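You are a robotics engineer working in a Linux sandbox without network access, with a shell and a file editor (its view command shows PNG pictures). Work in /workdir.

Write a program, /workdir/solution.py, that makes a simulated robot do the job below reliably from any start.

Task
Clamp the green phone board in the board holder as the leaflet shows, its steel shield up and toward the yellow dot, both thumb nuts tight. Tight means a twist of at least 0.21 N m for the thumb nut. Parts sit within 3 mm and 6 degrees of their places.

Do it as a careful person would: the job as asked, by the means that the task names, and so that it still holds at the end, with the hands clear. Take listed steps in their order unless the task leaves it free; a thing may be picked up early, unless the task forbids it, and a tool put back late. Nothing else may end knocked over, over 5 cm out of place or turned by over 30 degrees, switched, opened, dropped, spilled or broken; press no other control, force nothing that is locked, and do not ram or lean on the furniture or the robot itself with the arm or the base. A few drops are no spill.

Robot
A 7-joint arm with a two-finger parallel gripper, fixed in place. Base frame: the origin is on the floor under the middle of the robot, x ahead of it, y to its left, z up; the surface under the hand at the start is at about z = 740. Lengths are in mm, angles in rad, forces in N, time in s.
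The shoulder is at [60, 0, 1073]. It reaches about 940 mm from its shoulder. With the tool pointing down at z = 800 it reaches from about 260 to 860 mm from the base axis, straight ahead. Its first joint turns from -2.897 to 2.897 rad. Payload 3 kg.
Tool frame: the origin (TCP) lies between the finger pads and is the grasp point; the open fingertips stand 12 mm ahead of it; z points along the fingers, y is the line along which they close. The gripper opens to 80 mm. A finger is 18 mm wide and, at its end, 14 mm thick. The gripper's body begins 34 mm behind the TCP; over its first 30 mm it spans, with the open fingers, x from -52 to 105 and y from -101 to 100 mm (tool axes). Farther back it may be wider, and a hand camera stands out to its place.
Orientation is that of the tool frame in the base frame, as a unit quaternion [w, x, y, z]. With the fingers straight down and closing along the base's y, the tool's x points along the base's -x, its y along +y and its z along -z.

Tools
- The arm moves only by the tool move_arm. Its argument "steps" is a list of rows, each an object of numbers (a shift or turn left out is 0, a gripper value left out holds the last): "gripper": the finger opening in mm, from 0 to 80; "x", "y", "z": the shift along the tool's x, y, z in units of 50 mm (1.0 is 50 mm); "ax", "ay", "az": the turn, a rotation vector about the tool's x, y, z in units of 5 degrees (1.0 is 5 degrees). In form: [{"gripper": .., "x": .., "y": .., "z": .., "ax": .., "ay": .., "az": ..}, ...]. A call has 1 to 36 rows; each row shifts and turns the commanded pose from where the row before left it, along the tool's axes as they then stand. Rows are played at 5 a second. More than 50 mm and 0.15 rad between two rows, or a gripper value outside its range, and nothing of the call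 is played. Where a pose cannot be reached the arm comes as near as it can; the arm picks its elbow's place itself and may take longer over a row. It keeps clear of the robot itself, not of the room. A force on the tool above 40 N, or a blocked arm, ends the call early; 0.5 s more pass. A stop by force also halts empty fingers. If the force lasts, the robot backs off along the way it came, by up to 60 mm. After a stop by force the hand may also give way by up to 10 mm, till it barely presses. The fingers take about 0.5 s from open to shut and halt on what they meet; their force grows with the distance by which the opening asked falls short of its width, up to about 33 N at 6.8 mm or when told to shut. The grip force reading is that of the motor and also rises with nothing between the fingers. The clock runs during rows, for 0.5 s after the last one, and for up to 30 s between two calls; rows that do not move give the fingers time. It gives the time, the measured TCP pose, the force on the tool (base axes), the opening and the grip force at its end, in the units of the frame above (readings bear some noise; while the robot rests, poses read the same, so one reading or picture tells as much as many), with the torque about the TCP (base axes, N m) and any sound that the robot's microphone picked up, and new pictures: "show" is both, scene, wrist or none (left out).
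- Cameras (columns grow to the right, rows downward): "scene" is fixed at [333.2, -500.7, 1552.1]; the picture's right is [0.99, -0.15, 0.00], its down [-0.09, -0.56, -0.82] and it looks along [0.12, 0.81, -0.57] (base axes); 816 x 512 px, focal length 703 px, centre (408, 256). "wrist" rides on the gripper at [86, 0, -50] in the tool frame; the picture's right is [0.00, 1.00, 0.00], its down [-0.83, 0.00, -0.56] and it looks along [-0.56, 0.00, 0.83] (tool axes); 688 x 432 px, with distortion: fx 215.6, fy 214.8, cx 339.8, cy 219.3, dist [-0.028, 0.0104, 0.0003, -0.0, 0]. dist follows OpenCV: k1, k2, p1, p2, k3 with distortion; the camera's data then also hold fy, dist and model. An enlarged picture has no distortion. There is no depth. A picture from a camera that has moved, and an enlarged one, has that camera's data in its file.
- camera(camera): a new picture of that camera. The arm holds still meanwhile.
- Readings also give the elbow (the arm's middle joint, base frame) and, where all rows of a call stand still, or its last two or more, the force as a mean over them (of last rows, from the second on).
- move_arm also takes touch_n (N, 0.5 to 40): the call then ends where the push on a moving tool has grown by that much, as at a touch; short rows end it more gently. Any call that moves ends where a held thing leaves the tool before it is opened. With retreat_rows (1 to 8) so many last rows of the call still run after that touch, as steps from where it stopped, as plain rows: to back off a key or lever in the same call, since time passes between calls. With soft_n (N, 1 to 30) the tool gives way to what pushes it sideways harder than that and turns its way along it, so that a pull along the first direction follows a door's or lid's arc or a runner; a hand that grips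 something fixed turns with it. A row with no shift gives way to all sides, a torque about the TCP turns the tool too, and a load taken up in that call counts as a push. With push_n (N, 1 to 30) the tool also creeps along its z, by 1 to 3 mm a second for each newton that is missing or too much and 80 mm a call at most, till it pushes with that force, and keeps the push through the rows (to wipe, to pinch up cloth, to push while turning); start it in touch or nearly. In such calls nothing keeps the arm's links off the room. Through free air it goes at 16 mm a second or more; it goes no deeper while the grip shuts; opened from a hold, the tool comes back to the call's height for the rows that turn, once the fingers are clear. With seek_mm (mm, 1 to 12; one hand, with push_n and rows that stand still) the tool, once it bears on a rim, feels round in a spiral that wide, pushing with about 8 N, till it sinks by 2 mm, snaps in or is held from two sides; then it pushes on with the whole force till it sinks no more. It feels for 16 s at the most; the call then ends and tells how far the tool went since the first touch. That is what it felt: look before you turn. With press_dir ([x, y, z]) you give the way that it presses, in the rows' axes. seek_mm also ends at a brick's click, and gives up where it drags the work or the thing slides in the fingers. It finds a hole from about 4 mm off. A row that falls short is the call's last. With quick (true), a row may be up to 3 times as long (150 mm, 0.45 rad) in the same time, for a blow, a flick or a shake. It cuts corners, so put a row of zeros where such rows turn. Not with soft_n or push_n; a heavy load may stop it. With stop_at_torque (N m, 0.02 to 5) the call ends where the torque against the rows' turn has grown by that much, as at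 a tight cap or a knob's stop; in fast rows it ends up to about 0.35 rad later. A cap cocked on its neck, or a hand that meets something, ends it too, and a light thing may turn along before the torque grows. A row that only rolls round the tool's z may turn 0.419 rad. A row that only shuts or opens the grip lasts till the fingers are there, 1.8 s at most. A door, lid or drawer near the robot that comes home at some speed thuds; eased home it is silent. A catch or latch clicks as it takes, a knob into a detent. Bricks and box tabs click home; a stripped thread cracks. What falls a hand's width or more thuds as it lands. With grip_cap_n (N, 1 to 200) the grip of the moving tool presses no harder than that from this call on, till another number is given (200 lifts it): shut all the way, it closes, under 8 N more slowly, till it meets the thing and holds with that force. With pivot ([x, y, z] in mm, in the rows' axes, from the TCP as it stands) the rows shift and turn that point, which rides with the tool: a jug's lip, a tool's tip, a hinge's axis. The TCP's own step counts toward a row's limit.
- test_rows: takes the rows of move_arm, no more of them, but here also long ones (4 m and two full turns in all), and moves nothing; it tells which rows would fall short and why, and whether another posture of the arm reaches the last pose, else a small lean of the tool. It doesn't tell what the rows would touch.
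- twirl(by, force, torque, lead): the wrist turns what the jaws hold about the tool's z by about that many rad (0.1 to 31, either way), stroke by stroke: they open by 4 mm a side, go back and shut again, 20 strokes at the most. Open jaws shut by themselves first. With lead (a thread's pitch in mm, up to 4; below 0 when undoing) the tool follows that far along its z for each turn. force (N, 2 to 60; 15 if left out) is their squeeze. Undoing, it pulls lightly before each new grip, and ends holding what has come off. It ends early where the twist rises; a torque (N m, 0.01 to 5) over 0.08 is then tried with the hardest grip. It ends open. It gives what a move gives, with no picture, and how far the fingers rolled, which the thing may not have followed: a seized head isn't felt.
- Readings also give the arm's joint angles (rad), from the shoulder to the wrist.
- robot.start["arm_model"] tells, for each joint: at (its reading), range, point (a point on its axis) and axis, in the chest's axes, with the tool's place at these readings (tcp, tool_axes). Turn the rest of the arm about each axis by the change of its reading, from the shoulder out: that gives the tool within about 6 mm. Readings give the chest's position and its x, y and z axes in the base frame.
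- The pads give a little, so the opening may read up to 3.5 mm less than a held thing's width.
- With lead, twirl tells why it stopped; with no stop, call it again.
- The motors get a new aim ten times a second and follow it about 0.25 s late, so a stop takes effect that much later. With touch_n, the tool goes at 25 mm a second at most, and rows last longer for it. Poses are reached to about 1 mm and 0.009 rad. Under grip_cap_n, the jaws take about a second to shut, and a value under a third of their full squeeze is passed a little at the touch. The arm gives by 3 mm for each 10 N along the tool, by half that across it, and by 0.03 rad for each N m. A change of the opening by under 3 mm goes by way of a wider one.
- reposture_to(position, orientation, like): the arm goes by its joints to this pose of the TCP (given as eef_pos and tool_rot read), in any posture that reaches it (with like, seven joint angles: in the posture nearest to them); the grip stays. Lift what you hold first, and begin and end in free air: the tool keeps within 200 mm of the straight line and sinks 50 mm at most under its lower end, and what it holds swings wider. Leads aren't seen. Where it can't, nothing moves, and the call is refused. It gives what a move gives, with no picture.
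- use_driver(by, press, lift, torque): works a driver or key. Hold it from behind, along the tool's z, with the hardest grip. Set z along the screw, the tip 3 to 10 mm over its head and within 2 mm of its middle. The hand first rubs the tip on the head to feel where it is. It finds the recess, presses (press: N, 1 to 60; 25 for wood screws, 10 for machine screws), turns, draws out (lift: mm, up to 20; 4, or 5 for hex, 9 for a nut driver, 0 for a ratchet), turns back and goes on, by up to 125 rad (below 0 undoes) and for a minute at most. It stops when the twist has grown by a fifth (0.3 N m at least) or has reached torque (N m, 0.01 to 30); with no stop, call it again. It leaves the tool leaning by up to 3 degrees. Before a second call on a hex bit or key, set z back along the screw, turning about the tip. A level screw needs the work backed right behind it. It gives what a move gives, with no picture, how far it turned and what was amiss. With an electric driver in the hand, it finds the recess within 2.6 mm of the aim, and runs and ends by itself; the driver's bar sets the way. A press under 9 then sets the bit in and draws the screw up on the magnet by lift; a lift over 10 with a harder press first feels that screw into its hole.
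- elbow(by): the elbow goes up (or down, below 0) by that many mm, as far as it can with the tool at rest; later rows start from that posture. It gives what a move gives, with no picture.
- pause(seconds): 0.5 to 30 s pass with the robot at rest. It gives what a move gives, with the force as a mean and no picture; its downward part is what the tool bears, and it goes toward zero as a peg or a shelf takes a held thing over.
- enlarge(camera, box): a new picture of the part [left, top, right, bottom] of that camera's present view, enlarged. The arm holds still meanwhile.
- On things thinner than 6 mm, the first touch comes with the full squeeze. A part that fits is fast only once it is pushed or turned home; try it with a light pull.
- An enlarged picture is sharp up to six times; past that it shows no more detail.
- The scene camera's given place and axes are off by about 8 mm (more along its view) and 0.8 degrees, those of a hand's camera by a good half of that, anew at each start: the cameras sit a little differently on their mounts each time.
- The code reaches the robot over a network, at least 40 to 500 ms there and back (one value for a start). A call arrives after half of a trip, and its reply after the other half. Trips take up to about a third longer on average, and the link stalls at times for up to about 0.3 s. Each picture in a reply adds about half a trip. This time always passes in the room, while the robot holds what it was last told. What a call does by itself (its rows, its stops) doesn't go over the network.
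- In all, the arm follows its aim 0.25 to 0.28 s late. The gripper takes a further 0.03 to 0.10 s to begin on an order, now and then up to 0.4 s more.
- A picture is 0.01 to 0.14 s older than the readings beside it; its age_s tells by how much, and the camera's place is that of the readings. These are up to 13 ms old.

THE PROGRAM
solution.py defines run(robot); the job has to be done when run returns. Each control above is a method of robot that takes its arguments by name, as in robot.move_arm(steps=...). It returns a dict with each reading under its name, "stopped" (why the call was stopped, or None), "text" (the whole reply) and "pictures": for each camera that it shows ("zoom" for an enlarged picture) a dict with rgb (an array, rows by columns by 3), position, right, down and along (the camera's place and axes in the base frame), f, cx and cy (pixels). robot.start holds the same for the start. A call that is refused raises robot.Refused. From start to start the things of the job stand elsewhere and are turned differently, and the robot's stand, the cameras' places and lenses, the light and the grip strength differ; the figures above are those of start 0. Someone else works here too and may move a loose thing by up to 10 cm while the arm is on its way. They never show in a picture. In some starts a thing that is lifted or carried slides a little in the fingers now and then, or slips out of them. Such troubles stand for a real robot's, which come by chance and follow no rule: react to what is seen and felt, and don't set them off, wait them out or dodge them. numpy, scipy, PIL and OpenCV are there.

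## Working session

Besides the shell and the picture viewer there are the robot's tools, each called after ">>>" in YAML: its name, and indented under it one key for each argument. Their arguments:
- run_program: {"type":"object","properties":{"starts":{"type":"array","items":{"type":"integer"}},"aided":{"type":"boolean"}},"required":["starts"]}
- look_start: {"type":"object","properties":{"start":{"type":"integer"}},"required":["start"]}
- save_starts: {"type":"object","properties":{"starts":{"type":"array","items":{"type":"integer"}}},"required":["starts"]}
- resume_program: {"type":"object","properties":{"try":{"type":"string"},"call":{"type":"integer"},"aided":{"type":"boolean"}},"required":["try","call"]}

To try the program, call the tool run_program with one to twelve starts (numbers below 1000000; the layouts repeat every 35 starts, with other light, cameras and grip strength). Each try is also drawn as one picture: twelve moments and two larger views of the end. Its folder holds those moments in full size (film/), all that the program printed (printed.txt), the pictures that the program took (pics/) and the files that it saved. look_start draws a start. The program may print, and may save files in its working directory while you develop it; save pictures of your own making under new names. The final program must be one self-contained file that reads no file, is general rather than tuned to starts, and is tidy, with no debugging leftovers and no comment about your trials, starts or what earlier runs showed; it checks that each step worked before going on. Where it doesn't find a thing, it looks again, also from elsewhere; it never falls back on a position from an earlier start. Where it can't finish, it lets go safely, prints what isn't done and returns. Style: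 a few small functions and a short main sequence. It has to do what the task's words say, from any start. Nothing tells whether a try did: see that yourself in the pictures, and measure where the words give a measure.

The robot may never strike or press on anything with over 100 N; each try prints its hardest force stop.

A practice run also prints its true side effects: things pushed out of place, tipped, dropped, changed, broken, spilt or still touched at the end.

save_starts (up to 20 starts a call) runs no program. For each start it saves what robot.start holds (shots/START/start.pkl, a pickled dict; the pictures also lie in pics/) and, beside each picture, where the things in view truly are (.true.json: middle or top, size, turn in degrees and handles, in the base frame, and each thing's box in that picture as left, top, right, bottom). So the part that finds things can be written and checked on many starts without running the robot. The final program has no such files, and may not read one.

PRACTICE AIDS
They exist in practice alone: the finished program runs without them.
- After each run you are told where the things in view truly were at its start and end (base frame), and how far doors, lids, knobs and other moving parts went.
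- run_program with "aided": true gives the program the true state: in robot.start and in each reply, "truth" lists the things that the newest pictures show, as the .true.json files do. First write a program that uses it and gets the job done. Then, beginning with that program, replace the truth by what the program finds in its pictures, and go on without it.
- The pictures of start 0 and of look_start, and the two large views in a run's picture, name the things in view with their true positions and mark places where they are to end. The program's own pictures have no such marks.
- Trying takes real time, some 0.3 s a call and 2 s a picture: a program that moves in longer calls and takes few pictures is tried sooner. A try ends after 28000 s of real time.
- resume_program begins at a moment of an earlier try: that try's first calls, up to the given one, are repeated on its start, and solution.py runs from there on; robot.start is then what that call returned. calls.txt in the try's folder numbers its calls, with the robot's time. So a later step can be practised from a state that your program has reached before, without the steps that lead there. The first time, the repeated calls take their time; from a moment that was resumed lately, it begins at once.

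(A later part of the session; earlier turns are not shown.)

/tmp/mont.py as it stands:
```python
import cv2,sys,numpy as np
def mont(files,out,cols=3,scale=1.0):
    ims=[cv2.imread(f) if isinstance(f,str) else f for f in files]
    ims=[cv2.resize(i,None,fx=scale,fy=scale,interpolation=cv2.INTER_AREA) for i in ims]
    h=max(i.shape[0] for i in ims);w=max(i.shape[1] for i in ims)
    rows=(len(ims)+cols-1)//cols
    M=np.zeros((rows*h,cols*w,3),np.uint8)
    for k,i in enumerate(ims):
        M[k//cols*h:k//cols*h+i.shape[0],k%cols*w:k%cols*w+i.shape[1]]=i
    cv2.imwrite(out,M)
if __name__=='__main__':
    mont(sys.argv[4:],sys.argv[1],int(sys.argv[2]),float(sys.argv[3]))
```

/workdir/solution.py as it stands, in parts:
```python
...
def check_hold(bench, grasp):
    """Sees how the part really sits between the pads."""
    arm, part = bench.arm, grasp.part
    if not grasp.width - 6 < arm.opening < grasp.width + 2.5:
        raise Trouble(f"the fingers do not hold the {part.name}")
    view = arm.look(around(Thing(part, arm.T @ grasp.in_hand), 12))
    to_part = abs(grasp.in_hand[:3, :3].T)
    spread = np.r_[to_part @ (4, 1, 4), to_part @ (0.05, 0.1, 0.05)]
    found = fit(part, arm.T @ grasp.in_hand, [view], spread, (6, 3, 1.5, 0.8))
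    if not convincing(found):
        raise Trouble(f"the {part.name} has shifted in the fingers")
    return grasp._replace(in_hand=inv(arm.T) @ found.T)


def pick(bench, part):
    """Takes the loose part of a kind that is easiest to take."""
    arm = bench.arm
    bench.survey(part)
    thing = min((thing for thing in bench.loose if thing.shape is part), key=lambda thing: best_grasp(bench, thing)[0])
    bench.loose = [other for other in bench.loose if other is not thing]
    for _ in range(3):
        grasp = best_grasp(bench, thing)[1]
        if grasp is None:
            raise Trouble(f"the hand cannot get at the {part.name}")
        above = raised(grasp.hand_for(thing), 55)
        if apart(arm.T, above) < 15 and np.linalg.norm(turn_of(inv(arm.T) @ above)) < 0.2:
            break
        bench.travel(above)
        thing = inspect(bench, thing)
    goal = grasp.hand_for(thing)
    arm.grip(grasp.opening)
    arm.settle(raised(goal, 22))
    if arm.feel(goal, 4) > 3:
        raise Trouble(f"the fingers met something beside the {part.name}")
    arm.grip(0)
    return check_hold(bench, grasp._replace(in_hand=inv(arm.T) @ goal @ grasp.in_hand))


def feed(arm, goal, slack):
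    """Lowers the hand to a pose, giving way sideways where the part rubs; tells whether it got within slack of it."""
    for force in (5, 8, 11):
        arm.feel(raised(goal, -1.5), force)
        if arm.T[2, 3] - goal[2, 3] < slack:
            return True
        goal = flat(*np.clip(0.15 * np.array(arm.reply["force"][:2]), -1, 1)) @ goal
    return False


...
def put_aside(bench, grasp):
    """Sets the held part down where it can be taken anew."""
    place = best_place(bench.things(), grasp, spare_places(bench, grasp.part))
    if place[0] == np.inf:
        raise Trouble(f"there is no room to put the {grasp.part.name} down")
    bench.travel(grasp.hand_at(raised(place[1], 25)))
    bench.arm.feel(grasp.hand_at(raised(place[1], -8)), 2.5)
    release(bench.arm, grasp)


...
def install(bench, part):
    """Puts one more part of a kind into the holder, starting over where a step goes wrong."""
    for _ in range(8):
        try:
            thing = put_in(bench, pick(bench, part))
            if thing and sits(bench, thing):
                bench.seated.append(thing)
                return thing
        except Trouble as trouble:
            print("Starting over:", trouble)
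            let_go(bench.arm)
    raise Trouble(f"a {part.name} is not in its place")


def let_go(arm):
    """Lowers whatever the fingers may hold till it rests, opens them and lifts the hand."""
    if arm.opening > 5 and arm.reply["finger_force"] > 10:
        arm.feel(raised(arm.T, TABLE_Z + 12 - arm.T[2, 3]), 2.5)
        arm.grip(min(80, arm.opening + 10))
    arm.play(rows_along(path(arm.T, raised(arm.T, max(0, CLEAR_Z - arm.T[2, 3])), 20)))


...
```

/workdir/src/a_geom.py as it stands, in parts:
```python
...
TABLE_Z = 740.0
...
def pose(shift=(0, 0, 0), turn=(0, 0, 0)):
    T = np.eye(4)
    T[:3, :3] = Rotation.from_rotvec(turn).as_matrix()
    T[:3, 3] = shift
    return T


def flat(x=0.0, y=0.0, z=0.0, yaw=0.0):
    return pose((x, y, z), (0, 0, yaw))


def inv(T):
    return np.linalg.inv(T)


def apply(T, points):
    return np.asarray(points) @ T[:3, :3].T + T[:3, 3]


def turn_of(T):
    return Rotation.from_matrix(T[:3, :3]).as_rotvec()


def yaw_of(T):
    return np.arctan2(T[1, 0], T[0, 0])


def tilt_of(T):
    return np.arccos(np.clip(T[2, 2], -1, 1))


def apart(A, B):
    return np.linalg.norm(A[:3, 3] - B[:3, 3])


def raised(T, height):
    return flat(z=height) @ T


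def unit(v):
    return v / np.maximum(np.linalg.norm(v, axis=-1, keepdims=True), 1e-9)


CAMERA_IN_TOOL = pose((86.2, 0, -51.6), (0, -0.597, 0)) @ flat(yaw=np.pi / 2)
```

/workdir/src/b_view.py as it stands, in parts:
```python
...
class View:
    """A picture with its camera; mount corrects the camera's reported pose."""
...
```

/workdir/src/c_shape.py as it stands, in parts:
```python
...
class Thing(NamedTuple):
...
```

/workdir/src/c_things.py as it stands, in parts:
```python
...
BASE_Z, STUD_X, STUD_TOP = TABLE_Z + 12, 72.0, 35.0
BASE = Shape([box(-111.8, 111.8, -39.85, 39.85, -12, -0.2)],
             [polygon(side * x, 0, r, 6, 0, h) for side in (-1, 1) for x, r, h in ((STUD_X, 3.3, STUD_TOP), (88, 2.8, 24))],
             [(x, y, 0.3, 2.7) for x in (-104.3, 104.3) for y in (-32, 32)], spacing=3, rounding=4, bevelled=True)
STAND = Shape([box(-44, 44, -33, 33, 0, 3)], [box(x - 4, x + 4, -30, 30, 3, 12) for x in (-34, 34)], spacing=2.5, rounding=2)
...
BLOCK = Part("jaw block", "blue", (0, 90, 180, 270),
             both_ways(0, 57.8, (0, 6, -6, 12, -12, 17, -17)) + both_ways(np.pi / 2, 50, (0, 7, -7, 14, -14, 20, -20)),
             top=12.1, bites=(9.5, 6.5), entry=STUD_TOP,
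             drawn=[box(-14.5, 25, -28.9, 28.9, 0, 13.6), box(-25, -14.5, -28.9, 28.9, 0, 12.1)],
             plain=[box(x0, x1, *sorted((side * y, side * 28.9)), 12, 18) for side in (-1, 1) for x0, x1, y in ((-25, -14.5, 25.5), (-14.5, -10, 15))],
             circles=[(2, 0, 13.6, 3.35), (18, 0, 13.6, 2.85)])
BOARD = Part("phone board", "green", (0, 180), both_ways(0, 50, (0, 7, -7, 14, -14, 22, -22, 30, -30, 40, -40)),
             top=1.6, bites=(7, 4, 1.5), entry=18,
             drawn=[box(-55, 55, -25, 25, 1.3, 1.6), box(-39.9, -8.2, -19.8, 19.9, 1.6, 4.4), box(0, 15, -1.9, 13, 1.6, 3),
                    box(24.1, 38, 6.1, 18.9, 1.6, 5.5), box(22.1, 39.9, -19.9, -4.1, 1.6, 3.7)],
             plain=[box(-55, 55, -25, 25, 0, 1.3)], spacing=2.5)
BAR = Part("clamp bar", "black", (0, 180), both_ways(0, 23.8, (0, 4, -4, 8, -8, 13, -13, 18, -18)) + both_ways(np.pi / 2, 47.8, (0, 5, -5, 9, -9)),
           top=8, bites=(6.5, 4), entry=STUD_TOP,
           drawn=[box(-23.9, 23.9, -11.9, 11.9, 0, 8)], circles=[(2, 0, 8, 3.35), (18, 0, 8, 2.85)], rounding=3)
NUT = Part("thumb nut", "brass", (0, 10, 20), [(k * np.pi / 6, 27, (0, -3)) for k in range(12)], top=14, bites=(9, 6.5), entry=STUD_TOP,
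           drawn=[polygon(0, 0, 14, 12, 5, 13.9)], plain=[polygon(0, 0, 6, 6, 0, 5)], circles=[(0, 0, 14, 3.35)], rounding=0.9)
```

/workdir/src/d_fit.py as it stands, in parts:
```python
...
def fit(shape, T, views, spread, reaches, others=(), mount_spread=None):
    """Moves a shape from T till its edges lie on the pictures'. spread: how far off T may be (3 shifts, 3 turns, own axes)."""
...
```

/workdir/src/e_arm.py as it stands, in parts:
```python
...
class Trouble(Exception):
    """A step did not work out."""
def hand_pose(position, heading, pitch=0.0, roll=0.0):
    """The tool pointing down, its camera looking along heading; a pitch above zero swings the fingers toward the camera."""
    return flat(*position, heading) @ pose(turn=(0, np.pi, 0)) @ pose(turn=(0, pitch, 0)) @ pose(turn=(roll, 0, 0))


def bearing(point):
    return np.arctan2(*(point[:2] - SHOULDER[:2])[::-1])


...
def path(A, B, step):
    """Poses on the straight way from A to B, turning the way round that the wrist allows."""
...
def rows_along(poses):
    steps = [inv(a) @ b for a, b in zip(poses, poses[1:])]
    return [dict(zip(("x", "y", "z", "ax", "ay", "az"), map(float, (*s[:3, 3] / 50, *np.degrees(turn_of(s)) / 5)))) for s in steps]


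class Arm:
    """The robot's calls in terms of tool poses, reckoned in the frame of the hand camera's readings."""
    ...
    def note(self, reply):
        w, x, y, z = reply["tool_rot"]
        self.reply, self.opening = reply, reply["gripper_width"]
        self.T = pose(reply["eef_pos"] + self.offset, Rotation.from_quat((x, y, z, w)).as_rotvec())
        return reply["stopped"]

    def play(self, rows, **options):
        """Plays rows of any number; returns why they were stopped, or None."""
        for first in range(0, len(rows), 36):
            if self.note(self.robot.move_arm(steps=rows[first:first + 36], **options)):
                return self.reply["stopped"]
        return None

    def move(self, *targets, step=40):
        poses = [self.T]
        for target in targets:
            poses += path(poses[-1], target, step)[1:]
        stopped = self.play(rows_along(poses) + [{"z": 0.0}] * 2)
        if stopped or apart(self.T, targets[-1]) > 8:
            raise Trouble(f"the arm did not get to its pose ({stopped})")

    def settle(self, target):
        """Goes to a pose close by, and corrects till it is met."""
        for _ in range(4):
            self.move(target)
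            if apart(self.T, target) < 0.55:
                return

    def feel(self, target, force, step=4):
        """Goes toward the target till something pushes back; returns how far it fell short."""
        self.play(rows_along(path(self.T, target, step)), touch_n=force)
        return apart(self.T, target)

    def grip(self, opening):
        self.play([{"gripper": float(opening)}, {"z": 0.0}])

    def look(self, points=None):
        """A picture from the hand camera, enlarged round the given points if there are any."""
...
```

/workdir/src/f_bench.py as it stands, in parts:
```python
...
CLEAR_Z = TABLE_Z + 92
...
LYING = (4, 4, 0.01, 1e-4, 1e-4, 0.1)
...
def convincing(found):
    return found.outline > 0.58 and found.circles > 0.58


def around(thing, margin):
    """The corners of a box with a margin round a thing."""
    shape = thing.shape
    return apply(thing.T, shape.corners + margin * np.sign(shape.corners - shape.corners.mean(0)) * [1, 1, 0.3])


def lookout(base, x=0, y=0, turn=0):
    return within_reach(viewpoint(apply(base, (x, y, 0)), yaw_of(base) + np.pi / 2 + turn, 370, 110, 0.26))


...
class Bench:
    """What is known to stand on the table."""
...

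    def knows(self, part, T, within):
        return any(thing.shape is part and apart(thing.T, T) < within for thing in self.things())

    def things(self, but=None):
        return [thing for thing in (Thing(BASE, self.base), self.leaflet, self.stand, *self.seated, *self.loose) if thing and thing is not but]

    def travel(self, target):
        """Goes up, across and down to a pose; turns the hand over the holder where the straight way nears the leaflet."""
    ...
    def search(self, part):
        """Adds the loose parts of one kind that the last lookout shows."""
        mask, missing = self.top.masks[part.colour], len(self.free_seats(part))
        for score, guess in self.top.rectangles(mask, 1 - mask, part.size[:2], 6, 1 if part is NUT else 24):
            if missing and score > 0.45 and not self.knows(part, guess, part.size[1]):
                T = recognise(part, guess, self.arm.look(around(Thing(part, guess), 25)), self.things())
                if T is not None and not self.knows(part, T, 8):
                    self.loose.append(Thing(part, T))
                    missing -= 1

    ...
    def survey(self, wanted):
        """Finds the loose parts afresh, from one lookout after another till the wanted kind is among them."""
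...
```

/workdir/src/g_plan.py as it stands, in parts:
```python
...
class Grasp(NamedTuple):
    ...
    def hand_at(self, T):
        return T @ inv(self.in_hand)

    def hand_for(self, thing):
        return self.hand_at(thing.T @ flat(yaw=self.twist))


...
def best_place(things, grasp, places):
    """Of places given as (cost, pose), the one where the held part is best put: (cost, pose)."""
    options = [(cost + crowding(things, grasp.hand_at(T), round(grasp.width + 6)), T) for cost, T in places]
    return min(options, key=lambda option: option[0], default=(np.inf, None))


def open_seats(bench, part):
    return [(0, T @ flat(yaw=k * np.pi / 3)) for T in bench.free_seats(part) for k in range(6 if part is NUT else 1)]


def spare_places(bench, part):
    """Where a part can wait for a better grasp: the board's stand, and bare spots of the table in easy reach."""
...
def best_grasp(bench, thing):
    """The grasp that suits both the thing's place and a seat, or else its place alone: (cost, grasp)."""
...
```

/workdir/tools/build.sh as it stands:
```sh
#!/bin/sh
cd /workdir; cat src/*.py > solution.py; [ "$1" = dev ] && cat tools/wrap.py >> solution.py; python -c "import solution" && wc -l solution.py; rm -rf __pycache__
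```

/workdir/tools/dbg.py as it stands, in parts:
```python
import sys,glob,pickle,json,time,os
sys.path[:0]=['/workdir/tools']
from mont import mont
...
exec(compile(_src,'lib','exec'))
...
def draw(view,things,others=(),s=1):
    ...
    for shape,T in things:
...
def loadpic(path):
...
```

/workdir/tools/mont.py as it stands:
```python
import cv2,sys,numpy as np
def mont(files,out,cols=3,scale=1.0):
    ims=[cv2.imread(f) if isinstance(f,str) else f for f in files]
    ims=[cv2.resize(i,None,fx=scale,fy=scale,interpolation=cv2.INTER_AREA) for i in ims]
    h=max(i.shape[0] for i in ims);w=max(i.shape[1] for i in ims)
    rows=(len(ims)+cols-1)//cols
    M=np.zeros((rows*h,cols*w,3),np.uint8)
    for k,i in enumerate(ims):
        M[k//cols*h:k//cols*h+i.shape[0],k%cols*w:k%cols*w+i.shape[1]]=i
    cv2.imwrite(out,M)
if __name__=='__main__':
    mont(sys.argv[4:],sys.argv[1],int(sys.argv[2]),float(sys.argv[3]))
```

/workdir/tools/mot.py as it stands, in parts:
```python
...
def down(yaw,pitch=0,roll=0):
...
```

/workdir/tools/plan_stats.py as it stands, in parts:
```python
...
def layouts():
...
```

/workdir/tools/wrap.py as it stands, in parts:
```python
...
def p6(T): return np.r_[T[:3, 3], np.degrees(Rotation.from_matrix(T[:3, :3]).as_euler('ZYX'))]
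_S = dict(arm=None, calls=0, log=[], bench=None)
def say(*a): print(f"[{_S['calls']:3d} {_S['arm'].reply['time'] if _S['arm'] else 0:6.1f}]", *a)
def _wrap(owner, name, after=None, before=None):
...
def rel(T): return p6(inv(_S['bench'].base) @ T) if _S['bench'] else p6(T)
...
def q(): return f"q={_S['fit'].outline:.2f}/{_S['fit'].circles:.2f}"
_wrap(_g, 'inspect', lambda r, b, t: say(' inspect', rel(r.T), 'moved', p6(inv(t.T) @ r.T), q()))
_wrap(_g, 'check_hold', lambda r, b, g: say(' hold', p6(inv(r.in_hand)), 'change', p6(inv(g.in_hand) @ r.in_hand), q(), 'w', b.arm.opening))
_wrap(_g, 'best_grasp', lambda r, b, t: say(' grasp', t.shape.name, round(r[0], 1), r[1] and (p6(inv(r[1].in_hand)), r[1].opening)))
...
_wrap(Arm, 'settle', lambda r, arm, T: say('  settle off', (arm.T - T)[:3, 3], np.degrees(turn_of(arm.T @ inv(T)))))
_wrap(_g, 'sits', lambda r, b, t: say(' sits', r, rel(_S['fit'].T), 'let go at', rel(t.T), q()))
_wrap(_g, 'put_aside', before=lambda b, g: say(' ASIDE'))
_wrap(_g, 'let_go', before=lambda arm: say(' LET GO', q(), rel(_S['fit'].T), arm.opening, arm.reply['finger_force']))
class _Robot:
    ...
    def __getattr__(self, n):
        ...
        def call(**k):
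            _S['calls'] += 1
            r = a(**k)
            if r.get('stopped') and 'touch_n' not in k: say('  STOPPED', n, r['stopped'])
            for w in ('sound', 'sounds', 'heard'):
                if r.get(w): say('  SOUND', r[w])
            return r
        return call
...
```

```bash
cd /workdir && sed -n 1,22p runs/008_start1/printed.txt | cut -c1-260; echo; grep -n -B12 -A32 "has shifted" runs/008_start16/printed.txt | cut -c1-260; grep -B14 -A3 "cannot get" runs/008_start0/printed.txt | cut -c1-260; python -c "
import pickle,numpy as np
L=pickle.load(open('tools/layouts.pkl','rb'))
for B,t in L: print(round(np.hypot(B[0,3]-60,B[1,3])), [round(np.hypot(B[0,3]+s*72*B[0,0]-60,B[1,3]+s*72*B[1,0])) for s in (-1,1)], sorted(round(np.hypot(c[0]-60,c[1])) for n,c,y in t))"
```

```text
[ 17   28.8] base [523.55 523.52 752.   -44.81  -0.     0.  ] mount [ 1.47 -2.3   5.91  0.05  0.03 -0.21] leaflet [  0.   175.   -12.    13.75   0.   -24.06]
[ 28   32.0] survey jaw block [('block', -150, -54, -12, -24), ('block', 247, -1, -12, -73), ('board', -78, -150, -5, -4), ('p bar', -156, 33, -12, 59), ('p bar', 145, -116, -12, -175), ('b nut', 128, 13, -12, 43), ('b nut', -55, -72, -12, 41)] stand [   0.74 
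[ 28   32.0]  grasp jaw block 2.2 (array([ -0. ,  -0. ,  14.6,  -0. ,   0. , 180. ]), 70)
[ 28   32.0]  grasp jaw block 2.2 (array([  0. ,   0. ,  14.6,  -0. ,   0. , 180. ]), 70)
[ 28   32.0]  grasp jaw block 2.2 (array([ -0. ,  -0. ,  14.6,  -0. ,   0. , 180. ]), 70)
[ 30   41.3]  inspect [-150.78  -53.86  -12.    -24.47    0.      0.  ] moved [-0.63  0.36  0.   -0.04  0.    0.  ] q=0.94/0.97
[ 30   41.3]  grasp jaw block 2.2 (array([  0. ,  -0. ,  14.6,   0. ,   0. , 180. ]), 70)
[ 32   44.0]   settle off [-0.17 -0.41  0.15] [-0.09  0.07 -0.04]
[ 33   45.8]   feel 4 off [1.53 3.59 0.35] F [-0.7, 0.4, -0.3] [-0.02, -0.03, 0.03] None
Starting over: the fingers met something beside the jaw block
[ 33   45.8]  LET GO q=0.94/0.97 [-150.78  -53.86  -12.    -24.47    0.      0.  ] 70.0 0.1
[ 44   52.0] survey jaw block [('block', -150, -54, -12, -24), ('block', 247, -1, -12, -73), ('board', -78, -150, -5, -4), ('p bar', -156, 33, -12, 59), ('p bar', 145, -116, -12, -175), ('b nut', 128, 13, -12, 73), ('b nut', -55, -72, -12, 71)] stand [   0.74 
[ 44   52.0]  grasp jaw block 2.2 (array([ -0. ,  -0. ,  14.6,   0. ,   0. , 180. ]), 70)
[ 44   52.0]  grasp jaw block 2.2 (array([ -0. ,   0. ,  14.6,  -0. ,   0. , 180. ]), 70)
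[ 44   52.0]  grasp jaw block 2.2 (array([ -0. ,  -0. ,  14.6,   0. ,   0. , 180. ]), 70)
[ 46   60.4]  inspect [-150.62  -54.13  -12.    -24.44    0.      0.  ] moved [-0.56  0.04 -0.   -0.01  0.    0.  ] q=0.94/0.97
[ 46   60.4]  grasp jaw block 2.2 (array([  0. ,  -0. ,  14.6,  -0. ,   0. , 180. ]), 70)
[ 50   65.3]   settle off [-0.01  0.31 -0.15] [ 0.09 -0.07 -0.14]
[ 51   67.1]   feel 4 off [0.79 2.31 1.65] F [-0.4, -0.5, 1.0] [-0.03, -0.03, -0.01] None
[ 53   68.3]  hold [  -1.76    0.17   15.6    -0.2    -0.08 -179.9 ] change [-0.2   1.3   0.44  0.06  0.15 -0.  ] q=0.91/0.99 w 58.0
[ 55   71.2]  hold [  -1.65    0.13   15.61   -0.13    0.21 -179.9 ] change [-0.03  0.03 -0.   -0.07 -0.29 -0.01] q=0.89/0.97 w 58.0
[ 56   72.6]   settle off [-0.2  -0.12  0.01] [0.08 0.05 0.02]

67-[150  236.8]   settle off [-0.02  0.28  0.58] [ 0.03 -0.04 -0.28]
68-[151  239.3]   feel 5 off [-0.62  0.68  1.48] F [-0.6, -1.2, 0.5] [-0.02, 0.02, 0.0] stopped in row 7: the force on the tool changed by as much as was asked; the commanded pose now lies on the row's line, as far along as the tool got
69-[154  241.9]  sits True [ -69.98    0.32   14.62 -179.88    0.38    0.07] let go at [ -70.92    0.06   13.68 -179.81    0.01   -0.05] q=0.87/0.82
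70-[160  248.2] survey clamp bar [('p bar', 8, 106, -12, -158), ('b nut', 206, -66, -12, 58), ('b nut', -8, -55, -12, 50)] stand [   5.67 -149.05  -12.   -179.92]
71-[160  248.2]  grasp clamp bar 52.3 (array([   0.  ,    0.  ,   16.25, -180.  ,  -26.36, -180.  ]), 62)
72-[160  248.2]  grasp clamp bar 52.3 (array([   0.  ,    0.  ,   16.25, -180.  ,  -26.36, -180.  ]), 62)
73-[162  260.6]  inspect [   7.    105.79  -12.   -157.63   -0.      0.  ] moved [ 0.68 -0.3   0.    0.1  -0.    0.  ] q=0.79/0.96
74-[162  260.6]  grasp clamp bar 52.1 (array([  -0.  ,    0.  ,   18.92, -180.  ,  -30.94, -180.  ]), 49)
75-[164  263.5]  inspect [   6.86  105.5   -12.   -157.64   -0.      0.  ] moved [ 0.23  0.21 -0.   -0.01  0.    0.  ] q=0.85/0.97
76-[164  263.5]  grasp clamp bar 51.7 (array([   0.  ,    0.  ,   18.92, -180.  ,  -30.94, -180.  ]), 49)
77-[167  268.1]   settle off [0.4  0.34 0.1 ] [ 0.02 -0.08  0.15]
78-[168  270.1]   feel 4 off [ 0.4  -0.26 -0.7 ] F [0.4, 0.1, 0.3] [0.03, -0.03, 0.0] None
79:Starting over: the clamp bar has shifted in the fingers
80-[170  271.4]  LET GO q=0.77/0.19 [   6.14  103.7    -8.76 -129.85   -6.72   -0.4 ] 23.2 30.6
81-[171  273.0]   feel 2.5 off [0.1  0.   6.02] F [0.0, -0.2, -0.2] [0.01, 0.0, -0.02] stopped in row 2: the force on the tool changed by as much as was asked; the commanded pose now lies on the row's line, as far along as the tool got
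82-[179  285.7] survey clamp bar [('p bar', 6, 100, -12, -131), ('b nut', 206, -66, -12, 59), ('b nut', -8, -55, -12, 50)] stand [   5.67 -149.05  -12.   -179.92]
83-[179  285.7]  grasp clamp bar 19.5 (array([  13.  ,    0.  ,   18.48, -180.  ,  -21.77, -180.  ]), 36)
84-[179  285.7]  grasp clamp bar 19.5 (array([  13.  ,    0.  ,   18.48, -180.  ,  -21.77, -180.  ]), 36)
85-[181  297.3]  inspect [   5.36   99.62  -12.   -130.84   -0.      0.  ] moved [ 0.38 -0.51 -0.   -0.03 -0.    0.  ] q=0.86/0.97
86-[181  297.3]  grasp clamp bar 19.5 (array([ 13.  ,  -0.  ,  18.48, 180.  , -21.77, 180.  ]), 36)
87-[183  300.8]   settle off [ 0.33 -0.1  -0.31] [ 0.18 -0.37  0.04]
88-[184  302.7]   feel 4 off [ 2.43 -0.5   0.99] F [1.0, -0.2, -0.5] [0.0, 0.02, 0.03] None
89-[186  304.1]  hold [  14.37    0.43   14.86  178.15  -18.35 -178.48] change [-4.34  0.04  5.39  1.39  3.06  1.46] q=0.78/0.72 w 23.4
90-[186  304.1]  ASIDE
91-[189  315.5]   feel 2.5 off [-0.37 -0.14 14.56] F [0.0, 0.3, -0.7] [-0.01, -0.01, 0.02] stopped in row 6: the force on the tool changed by as much as was asked; the commanded pose now lies on the row's line, as far along as the tool got
92-[197  324.0] survey clamp bar [('p bar', 105, -167, -12, -1), ('b nut', 206, -66, -12, 59), ('b nut', -8, -55, -12, 50)] stand [   5.67 -149.05  -12.   -179.92]
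93-[197  324.0]  grasp clamp bar 6.3 (array([  4. ,  -0. ,  13.5,  -0. ,   0. , 180. ]), 36)
94-[197  324.0]  grasp clamp bar 6.3 (array([  4. ,  -0. ,  13.5,  -0. ,   0. , 180. ]), 36)
95-[199  334.1]  inspect [ 105.27 -166.74  -12.     -1.46   -0.     -0.  ] moved [ 0.28  0.67  0.   -0.07 -0.   -0.  ] q=0.93/0.93
96-[199  334.1]  grasp clamp bar 6.3 (array([  4. ,  -0. ,  13.5,   0. ,   0. , 180. ]), 36)
97-[204  342.1]   settle off [0.44 0.31 0.43] [ 0.27 -0.24 -0.01]
98-[205  344.1]   feel 4 off [-0.86 -1.19 -0.87] F [0.4, 0.0, 0.5] [0.02, 0.02, 0.01] None
99-[207  345.4]  hold [  4.19  -0.2   12.82  -0.1   -0.19 179.99] change [ 0.12 -0.8   0.22  0.09  0.1  -0.2 ] q=0.92/0.92 w 23.7
100-[209  348.5]  hold [  4.38  -0.19  12.96  -0.09  -0.31 179.85] change [-0.22  0.02 -0.13 -0.01  0.12  0.15] q=0.88/0.96 w 23.7
101-[213  354.3]   settle off [-0.46  0.09 -0.39] [ 0.12  0.2  -0.36]
102-[214  356.8]   feel 5 off [0.54 0.69 1.51] F [-0.4, 0.0, 0.6] [0.02, -0.03, -0.04] stopped in row 7: the force on the tool changed by as much as was asked; the commanded pose now lies on the row's line, as far along as the tool got
103-[217  359.7]  sits True [70.53  0.86 14.52 -0.   -0.64  0.11] let go at [69.85  0.83 13.72  0.11  0.18 -0.16] q=0.90/0.85
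104-[222  366.0] survey thumb nut [('b nut', 206, -66, -12, 58), ('b nut', -8, -55, -12, 51)] stand [   5.67 -149.05  -12.   -179.92]
105-[222  366.0]  grasp thumb nut 0.2 (array([ -0.,  -0.,  17., -90.,   0., 180.]), 39)
106-[222  366.0]  grasp thumb nut 1.1 (array([  -2.6,   -1.5,   17. , -150. ,    0. , -180. ]), 39)
107-[222  366.0]  grasp thumb nut 0.2 (array([ -0.,  -0.,  17., -90.,   0., 180.]), 39)
108-[224  373.5]  inspect [205.94 -65.61 -12.    57.51   0.     0.  ] moved [ 0.71  0.26  0.   -0.55  0.    0.  ] q=0.86/0.97
109-[224  373.5]  grasp thumb nut 0.2 (array([  -0.,   -0.,   17.,  -90.,    0., -180.]), 39)
110-[229  380.9]   settle off [-0.31  0.16 -0.54] [ 0.02 -0.16 -0.22]
111-[230  382.9]   feel 4 off [-0.31  0.86 -1.34] F [0.0, -0.1, -0.1] [0.0, -0.01, -0.01] None
[211  461.1]  grasp thumb nut 2.0 (array([  -2.6,   -1.5,   17. , -150. ,    0. ,  180. ]), 39)
[211  461.1]  grasp thumb nut 2.0 (array([  -2.6,   -1.5,   17. , -150. ,    0. ,  180. ]), 39)
[213  469.1]  inspect [-71.42  -0.29  20.98 -36.92  -2.31  -2.21] moved [ 0.85 -0.01  2.3  -1.43  1.72  0.75] q=0.74/0.69
[213  469.1]  grasp thumb nut 0.9 (array([   0.,   -0.,   17., -150.,    0., -180.]), 39)
[216  474.1]   settle off [-0.01 -0.12 -0.33] [-0.07  0.11  0.05]
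[217  476.0]   feel 4 off [ 0.59 -0.12  1.27] F [-0.6, 0.1, -0.3] [-0.01, 0.01, -0.05] None
[219  477.2]  hold [   0.66    0.65   17.24 -147.      1.82 -177.67] change [-0.89 -0.59  1.03 -2.77  2.69  1.44] q=0.81/0.93 w 27.4
[220  477.2]   STOPPED move_arm stopped in row 3: the force on the tool passed its limit at 40 N (the readings are from after the stop); the commanded pose is now the measured one
Starting over: the arm did not get to its pose (stopped in row 3: the force on the tool passed its limit at 40 N (the readings are from after the stop); the commanded pose is now the measured one)
[220  478.7]  LET GO q=0.81/0.93 [-72.55   0.43  22.09 -39.86   0.36  -0.77] 26.8 32.9
[221  479.7]   feel 2.5 off [ 0.    0.   45.22] F [0.7, -0.7, 0.9] [0.02, 0.02, -0.06] stopped in row 2: the force on the tool changed by as much as was asked; the commanded pose now lies on the row's line, as far along as the tool got
[227  487.9] survey thumb nut [('b nut', -85, 22, -6, -47)] stand [   0.85 -151.07  -12.     -0.09]
[227  487.9]  grasp thumb nut inf None
[227  487.9]  grasp thumb nut inf None
Starting over: the hand cannot get at the thumb nut
[227  487.9]  LET GO q=0.53/0.48 [-87.06  21.69  -4.26 -28.17  -8.67  -0.03] 79.5 0.1
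[233  523.9] survey thumb nut [('b nut', 55, -62, -12, -29)] stand [   0.85 -151.07  -12.     -0.09]
[233  523.9]  grasp thumb nut 0.7 (array([  0.,   0.,  17., -60.,   0., 180.]), 39)
631 [561, 701] [419, 563, 666, 727, 755, 820]
693 [699, 695] [591, 633, 672, 715, 726, 757]
758 [760, 764] [588, 602, 687, 744, 751, 837]
653 [646, 669] [490, 564, 661, 728, 743, 762]
648 [653, 651] [484, 538, 544, 563, 726, 732]
697 [712, 689] [543, 623, 675, 701, 742, 823]
712 [703, 728] [588, 660, 725, 762, 788, 794]
694 [706, 690] [559, 564, 619, 756, 767, 778]
637 [638, 645] [520, 566, 592, 602, 681, 748]
749 [760, 744] [558, 595, 623, 674, 772, 859]
737 [769, 711] [590, 688, 753, 795, 818, 848]
634 [638, 637] [540, 576, 599, 721, 760, 771]
681 [706, 662] [481, 566, 615, 689, 732, 782]
767 [772, 768] [518, 617, 643, 691, 773, 849]
720 [713, 733] [508, 563, 637, 638, 691, 750]
653 [641, 672] [439, 503, 594, 667, 696, 769]
764 [771, 765] [694, 700, 764, 774, 780, 854]
716 [728, 710] [607, 639, 657, 665, 711, 833]
696 [703, 697] [558, 632, 634, 691, 755, 759]
711 [718, 711] [540, 554, 644, 750, 763, 798]
```

```bash
cd /workdir && ls runs/008_start16/pics | head -8; ls runs/008_start16/pics | wc -l; cat runs/008_start16/pics/010_zoom.json; cat >> tools/dbg.py <<'E'
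def runlog(run):
    """fits of a run with their views"""
    calls=[l.split() for l in open(f'/workdir/runs/{run}/calls.txt')]
    pc=[int(c[0]) for c in calls if c[3] in('enlarge','camera')]
    files=sorted(glob.glob(f'/workdir/runs/{run}/pics/*.png'));files=[f for f in files if not os.path.basename(f).startswith('000')]
    assert len(pc)==len(files),(len(pc),len(files))
    return dict(zip(pc,files)),pickle.load(open(f'/workdir/runs/{run}/fits.pkl','rb'))
SH={'base':BASE,'stand':STAND,**{p.name:p for p in (BLOCK,BOARD,BAR,NUT)}}
def showfit(run,call,s=1):
    files,log=runlog(run);es=[e for e in log if e['call']==call]
    if not es: return cv2.imread(files[call])
    e=max(es,key=lambda e:e['r'][1]+e['r'][2])
    v=View(loadpic(files[call]),e['r'][3],e['opening'])
    im=draw(v,[(SH[e['name']],e['r'][0])],s=s)
    cv2.putText(im,f"{run} {call} {e['name']} {e['r'][1]:.2f}/{e['r'][2]:.2f}",(5,20),0,0.6,(0,255,255),2)
    return im
E
python -c "
exec(open('/workdir/tools/dbg.py').read())
mont([showfit('008_start16',c) for c in (164,170,181,186)],'view/a.png',2,1)
"
```

```text
000_scene.json
000_scene.png
000_wrist.json
000_wrist.png
001_scene.json
001_scene.png
004_wrist.json
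004_wrist.png
230
{"position": [512.6, 475.0, 941.1], "right": [-0.8229, 0.4847, -0.2964], "down": [0.2761, 0.7972, 0.5368], "along": [0.4965, 0.3599, -0.7899], "f": 320.1, "cx": 167.1, "cy": 253.9, "age_s": 0.11}
```

View /workdir/view/a.png

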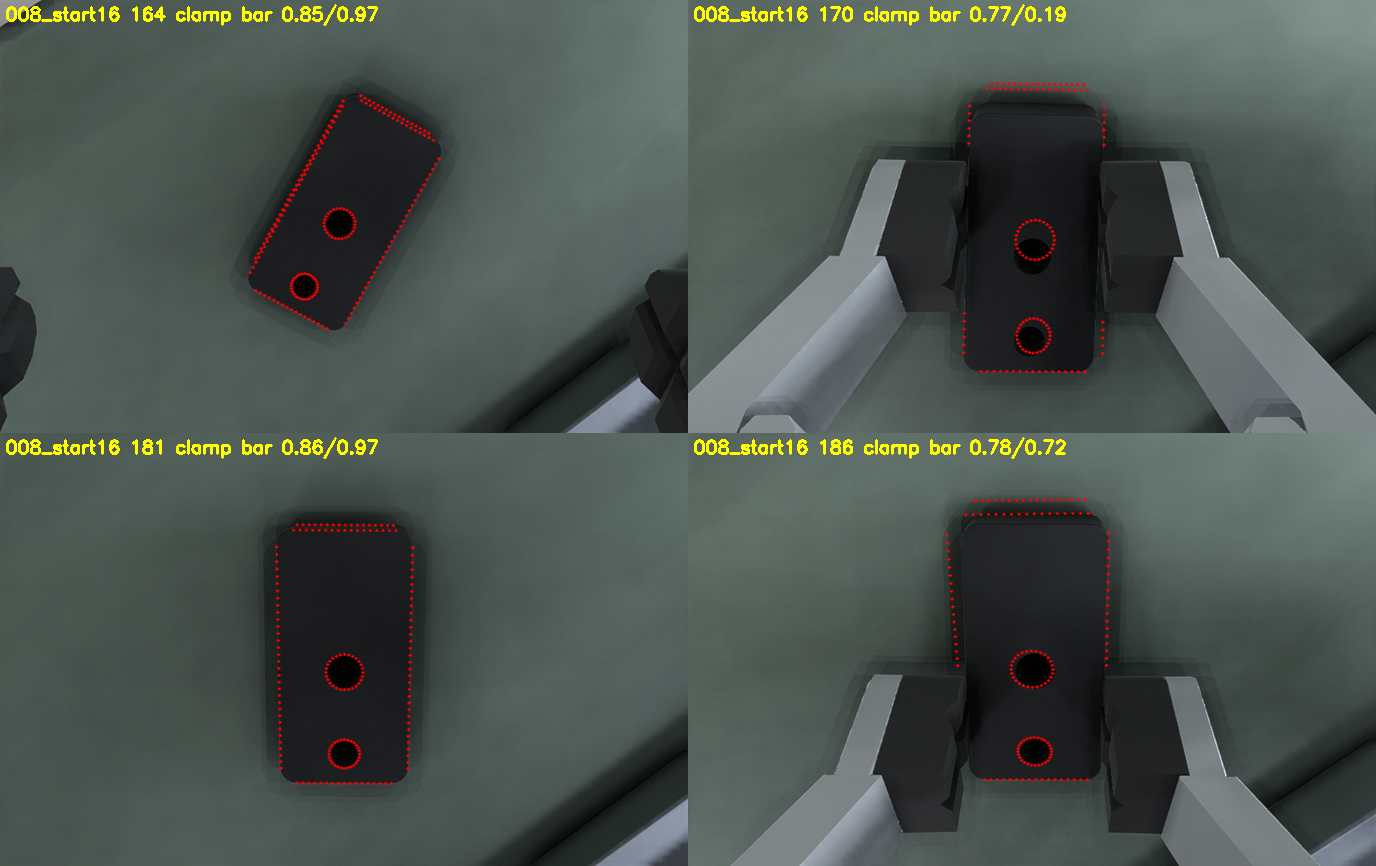

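```bash
cd /workdir && python - <<'E'
def sub(f,a,b):
    s=open(f).read(); assert s.count(a)==1,(f,a,s.count(a)); open(f,'w').write(s.replace(a,b))
sub('src/f_bench.py','''    def knows(self, part, T, within):
        return any(thing.shape is part and apart(thing.T, T) < within for thing in self.things())
''','''    def in_seat(self, thing):
        """Whether a part is level at one of its seats; a nut may still stand high on its stud."""
        off = min((inv(seat) @ thing.T for seat in self.seats[thing.shape]), key=lambda T: np.linalg.norm(T[:3, 3]))
        placed = np.hypot(*off[:2, 3]) < 2.5 and tilt_of(off) < 0.07
        return placed and (abs(off[2, 3]) < 12 if thing.shape is NUT else abs(off[2, 3]) < 2.2 and abs(yaw_of(off)) < 0.09)

    def knows(self, part, T, within):
        """Whether a known part of this kind is near the line of sight to a pose."""
        eye = apply(self.arm.T, CAMERA_IN_TOOL[:3, 3])
        return any(thing.shape is part and np.linalg.norm(np.cross(thing.T[:3, 3] - eye, unit(T[:3, 3] - eye))) < within for thing in self.things())
''')
sub('src/f_bench.py','not self.knows(part, guess, part.size[1])','not self.knows(part, guess, 0.75 * part.size[1])')
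sub('src/f_bench.py','not self.knows(part, T, 8)','not self.knows(part, T, 12)')
E
cat > src/h_hand.py <<'E'
# ---------------------------------------------------------------- handling parts

def inspect(bench, thing):
    """The thing's pose from a close look, with the hand above it."""
    part, view = thing.shape, bench.arm.look(around(thing, 12))
    lying = tilt_of(thing.T) < 0.03 and abs(thing.T[2, 3] - TABLE_Z) < 1.5
    start = flat(*thing.T[:2, 3], TABLE_Z, yaw_of(thing.T)) if lying else thing.T
    found = fit(part, start, [view], LYING if lying else (3, 3, 3, 0.06, 0.06, 0.06), (6, 3, 1.5, 0.8), bench.things(but=thing))
    if not convincing(found):
        raise Trouble(f"the {part.name} is not seen where it should be")
    return Thing(part, found.T)


def approach(bench, part):
    """Brings the hand above the loose part of a kind that is easiest to take: (thing, grasp)."""
    arm = bench.arm
    bench.survey(part)
    thing = min((thing for thing in bench.loose if thing.shape is part), key=lambda thing: best_grasp(bench, thing)[0])
    bench.loose = [other for other in bench.loose if other is not thing]
    for _ in range(3):
        grasp = best_grasp(bench, thing)[1]
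        if grasp is None:
            raise Trouble(f"the hand cannot get at the {part.name}")
        above = raised(grasp.hand_for(thing), 55)
        if apart(arm.T, above) < 15 and np.linalg.norm(turn_of(inv(arm.T) @ above)) < 0.2:
            break
        bench.travel(above)
        thing = inspect(bench, thing)
    return thing, grasp


def check_hold(arm, grasp):
    """Sees how the part really sits between the pads."""
    part, T = grasp.part, arm.T @ grasp.in_hand
    view = arm.look(around(Thing(part, T), 15))
    to_part = abs(grasp.in_hand[:3, :3].T)
    spread = np.r_[to_part @ (4, 1, 4), to_part @ (0.05, 0.1, 0.05)]
    for shifts, leans in (((0,), (0,)), ((-7, 0, 7), (-0.2, 0, 0.2))):
        starts = [arm.T @ pose((x, 0, z), (0, lean, 0)) @ grasp.in_hand for x in shifts for z in shifts for lean in leans]
        found = max((fit(part, T, [view], spread, (6, 3, 1.5, 0.8)) for T in starts), key=merit)
        if convincing(found):
            return grasp._replace(in_hand=inv(arm.T) @ found.T)
    raise Trouble(f"the {part.name} has shifted in the fingers")


def pick(arm, thing, grasp):
    goal = grasp.hand_for(thing)
    arm.grip(grasp.opening)
    arm.settle(raised(goal, 22))
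    if arm.feel(goal, 4) > 2.5:
        raise Trouble(f"the fingers met something beside the {thing.shape.name}")
    if apart(arm.T, goal) > 1:
        arm.move(goal)
    arm.grip(0)
    grasp = grasp._replace(in_hand=inv(arm.T) @ goal @ grasp.in_hand)
    if not grasp.width - 6 < arm.opening < grasp.width + 2.5 or arm.feel(raised(arm.T, 25), 14) > 5:
        raise Trouble(f"the {thing.shape.name} did not come along")
    return check_hold(arm, grasp)


def feed(arm, goal, slack):
    """Lowers the hand to a pose, giving way sideways where the part rubs; tells whether it got within slack of it."""
    for force in (5, 8, 11, 11):
        if arm.feel(raised(goal, -1.5), force) < slack + 1.5:
            return True
        goal = flat(*np.clip(0.15 * np.array(arm.reply["force"][:2]), -1, 1)) @ goal
    return False


def release(arm, grasp):
    arm.grip(round(grasp.width + 6))
    arm.move(raised(arm.T, 40))


def put_aside(bench, grasp):
    """Sets the held part down where it can be taken anew."""
    place = best_place(bench.things(), grasp, spare_places(bench, grasp.part))
    if place[0] == np.inf:
        raise Trouble(f"there is no room to put the {grasp.part.name} down")
    bench.travel(grasp.hand_at(raised(place[1], 25)))
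    grasp = check_hold(bench.arm, grasp)
    bench.arm.feel(grasp.hand_at(raised(place[1], -8)), 2.5)
    release(bench.arm, grasp)


def put_in(bench, grasp):
    """Lines the held part up over a free seat and feeds it down. Returns it as then seen, or None if it was put aside."""
    arm, part = bench.arm, grasp.part
    for _ in range(4):
        cost, seat = best_place(bench.things(), grasp, open_seats(bench, part))
        if cost == np.inf:
            break
        over = raised(seat, BASE_Z + part.entry + 2 - seat[2, 3])
        bench.travel(grasp.hand_at(raised(over, 14)))
        grasp = check_hold(arm, grasp)
        if best_place(bench.things(), grasp, [(0, seat)])[0] < np.inf:
            arm.settle(grasp.hand_at(over))
            if feed(arm, grasp.hand_at(seat), 9.5 if part is NUT else 1):
                thing = Thing(part, arm.T @ grasp.in_hand)
                release(arm, grasp)
                return inspect(bench, thing)
    put_aside(bench, grasp)
    return None


def install(bench, part):
    """Puts one more part of a kind into the holder, starting over where a step goes wrong."""
    for _ in range(8):
        try:
            thing, grasp = approach(bench, part)
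            if not bench.in_seat(thing):
                thing = put_in(bench, pick(bench.arm, thing, grasp))
            if thing and bench.in_seat(thing):
                bench.seated.append(thing)
                return thing
        except Trouble as trouble:
            print("Starting over:", trouble)
            let_go(bench.arm)
    raise Trouble(f"a {part.name} is not in its place")


def let_go(arm):
    """Lowers whatever the fingers may hold till it rests, opens them and lifts the hand."""
    if arm.opening > 5 and arm.reply["finger_force"] > 10:
        arm.feel(raised(arm.T, TABLE_Z + 12 - arm.T[2, 3]), 2.5)
        arm.grip(min(80, arm.opening + 10))
    arm.play(rows_along(path(arm.T, raised(arm.T, max(0, CLEAR_Z - arm.T[2, 3])), 20)))


E
cat > src/i_nut.py <<'E'
# ---------------------------------------------------------------- tightening

TWIST_AIM, TWIST_LEAST = 0.31, 0.24     # N m; both above the 0.21 asked for


def hand_at_nut(seat, height, turn=0.0):
    """The hand round a nut that stands so high over its seat, the wrist so far from the middle of its range."""
    return hand_pose(apply(seat, (0, 0, height + 17)), bearing(seat[:3, 3]) + np.pi / 4 + turn)


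def nut_height(bench, seat, guess):
    """How high a nut still stands over its seat, by a close look from above."""
    bench.travel(hand_at_nut(seat, guess + 30))
    view, others = bench.arm.look(around(Thing(NUT, raised(seat, guess)), 12)), [Thing(BASE, bench.base)]
    starts = [seat @ flat(z=guess, yaw=turn) for turn in NUT.lookalikes]
    found = max((fit(NUT, T, [view], (0.3, 0.3, 3, 0.01, 0.01, 0.1), (5, 2.5, 1.2, 0.8), others) for T in starts), key=merit)
    if not convincing(found):
        raise Trouble("a thumb nut is not seen on its stud")
    return found.T[2, 3] - seat[2, 3]


def final_twist(arm):
    """Turns the nut on in small steps with the hardest grip; returns the highest twist measured."""
    arm.grip(0)
    highest = 0.0
    for _ in range(22):
        twists = []
        while len(twists) < 4 and sum(twists) >= 0.18 * len(twists):
            arm.play([{"az": 0.0 if twists else 1.0}])
            twists.append(arm.reply["ft_torque"][2])
        highest = max(highest, np.mean(twists))
        if highest > TWIST_AIM:
            break
    return highest


def tighten(bench, nut):
    """Runs a nut down its stud and twists it tight."""
    arm, seat = bench.arm, min(bench.seats[NUT], key=lambda T: apart(T, nut.T))
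    height, snug, twist = nut.T[2, 3] - seat[2, 3], False, 0.0
    for _ in range(12):
        arm.grip(42)
        height = nut_height(bench, seat, height)
        if twist > TWIST_LEAST and height < 1.5:
            return
        if snug:
            arm.settle(hand_at_nut(seat, height, 0.9))
            snug, twist = False, final_twist(arm)
        else:
            arm.settle(hand_at_nut(seat, height))
            stopped = arm.note(arm.robot.twirl(by=14, force=15, torque=0.2, lead=1))
            height = max(0, height - arm.reply["fingers rolled"] / (2 * np.pi))
            snug = bool(stopped) or height == 0
    raise Trouble("a thumb nut is not tight")


def check_board(bench):
    """A last look, from above: the board has to be where it was put."""
    board = next(thing for thing in bench.seated if thing.shape is BOARD)
    bench.travel(hand_pose(apply(board.T, (0, 0, 80)), yaw_of(bench.base) + np.pi / 2))
    if not bench.in_seat(inspect(bench, board)):
        raise Trouble("the phone board has left its place")


def run(robot):
    arm = Arm(robot)
    try:
        bench = Bench(arm)
        for part in (BLOCK, BLOCK, BOARD, BAR, BAR):
            install(bench, part)
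        for _ in range(2):
            tighten(bench, install(bench, NUT))
        check_board(bench)
        bench.travel(lookout(bench.base))
    except (Trouble, robot.Refused) as trouble:
        let_go(arm)
        print("Not done:", trouble)
E
python - <<'E'
def sub(f,a,b):
    s=open(f).read(); assert s.count(a)==1,(f,a,s.count(a)); open(f,'w').write(s.replace(a,b))
sub('/workdir/src/e_arm.py','''        """Goes toward the target till something pushes back; returns how far it fell short."""
        self.play(rows_along(path(self.T, target, step)), touch_n=force)
        return apart(self.T, target)
''','''        """Goes up or down toward the target till something pushes back; returns how far it fell short."""
        way = np.sign(target[2, 3] - self.T[2, 3])
        self.play(rows_along(path(self.T, target, step)), touch_n=force)
        return way * (target[2, 3] - self.T[2, 3])
''')
w='/workdir/tools/wrap.py'
sub(w,"lambda r, b, g: say(' hold', p6(inv(r.in_hand)), 'change', p6(inv(g.in_hand) @ r.in_hand), q(), 'w', b.arm.opening))","lambda r, arm, g: say(' hold', p6(inv(r.in_hand)), 'change', p6(inv(g.in_hand) @ r.in_hand), q(), 'w', arm.opening))")
sub(w,"""_wrap(_g, 'sits', lambda r, b, t: say(' sits', r, rel(_S['fit'].T), 'let go at', rel(t.T), q()))
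""","""_wrap(_g, 'install', lambda r, b, p: say('SEATED', p.name, rel(r.T), q()))
_wrap(_g, 'nut_height', lambda r, b, s, g: say(' nut height', round(r, 2), 'guess', round(g, 2), q()))
_wrap(_g, 'final_twist', lambda r, arm: say('TWIST', round(r, 3), 'ff', arm.reply['finger_force'], _S.pop('tw', None)))
""")
sub(w,"            if r.get('stopped') and 'touch_n' not in k: say('  STOPPED', n, r['stopped'])\n","""            if n == 'twirl': say(' twirl', r['fingers rolled'], r['strokes'], r['stopped'])
            elif r.get('stopped') and ('touch_n' not in k or 'as much as was asked' not in r['stopped']): say('  STOPPED', n, r['stopped'])
            if n == 'move_arm' and list(k['steps'][0]) == ['az']: _S['tw'] = _S.get('tw', '') + (f" |{r['gripper_width']}" if k['steps'][0]['az'] else '') + f" {r['ft_torque'][2]}"
            for line in r.get('text', '').split('\\n'):
                if any(w in line for w in ('sound', 'thud', 'crack', 'click', 'heard')): say('  SOUND', line)
""")
sub(w,"""            for w in ('sound', 'sounds', 'heard'):
                if r.get(w): say('  SOUND', r[w])
""","")
sub(w,"def say(*a): print(f\"[{_S['calls']:3d} {_S['arm'].reply['time'] if _S['arm'] else 0:6.1f}]\", *a)","""_S['out'] = open('log.txt', 'w') if __name__ != 'solution' or True else None
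_print = print
def print(*a):
    _print(*a, file=_S['out'], flush=True)
    if any(w in ' '.join(map(str, a)) for w in ('Not done', 'Starting over', 'STOPPED', 'SOUND', 'Traceback', 'ASIDE', 'cpu')): _print(*a)
    elif 'TWIST' in a: _print(*a[:5])
def say(*a): print(f"[{_S['calls']:3d} {_S['arm'].reply['time'] if _S['arm'] else 0:6.1f}]", *a)""")
sub(w,"_S['out'] = open('log.txt', 'w') if __name__ != 'solution' or True else None\n","")
sub(w,"    _print(*a, file=_S['out'], flush=True)\n","    with open('log.txt', 'a') as f: _print(*a, file=f)\n")
E
tools/build.sh dev
```

```text
1024 solution.py
```

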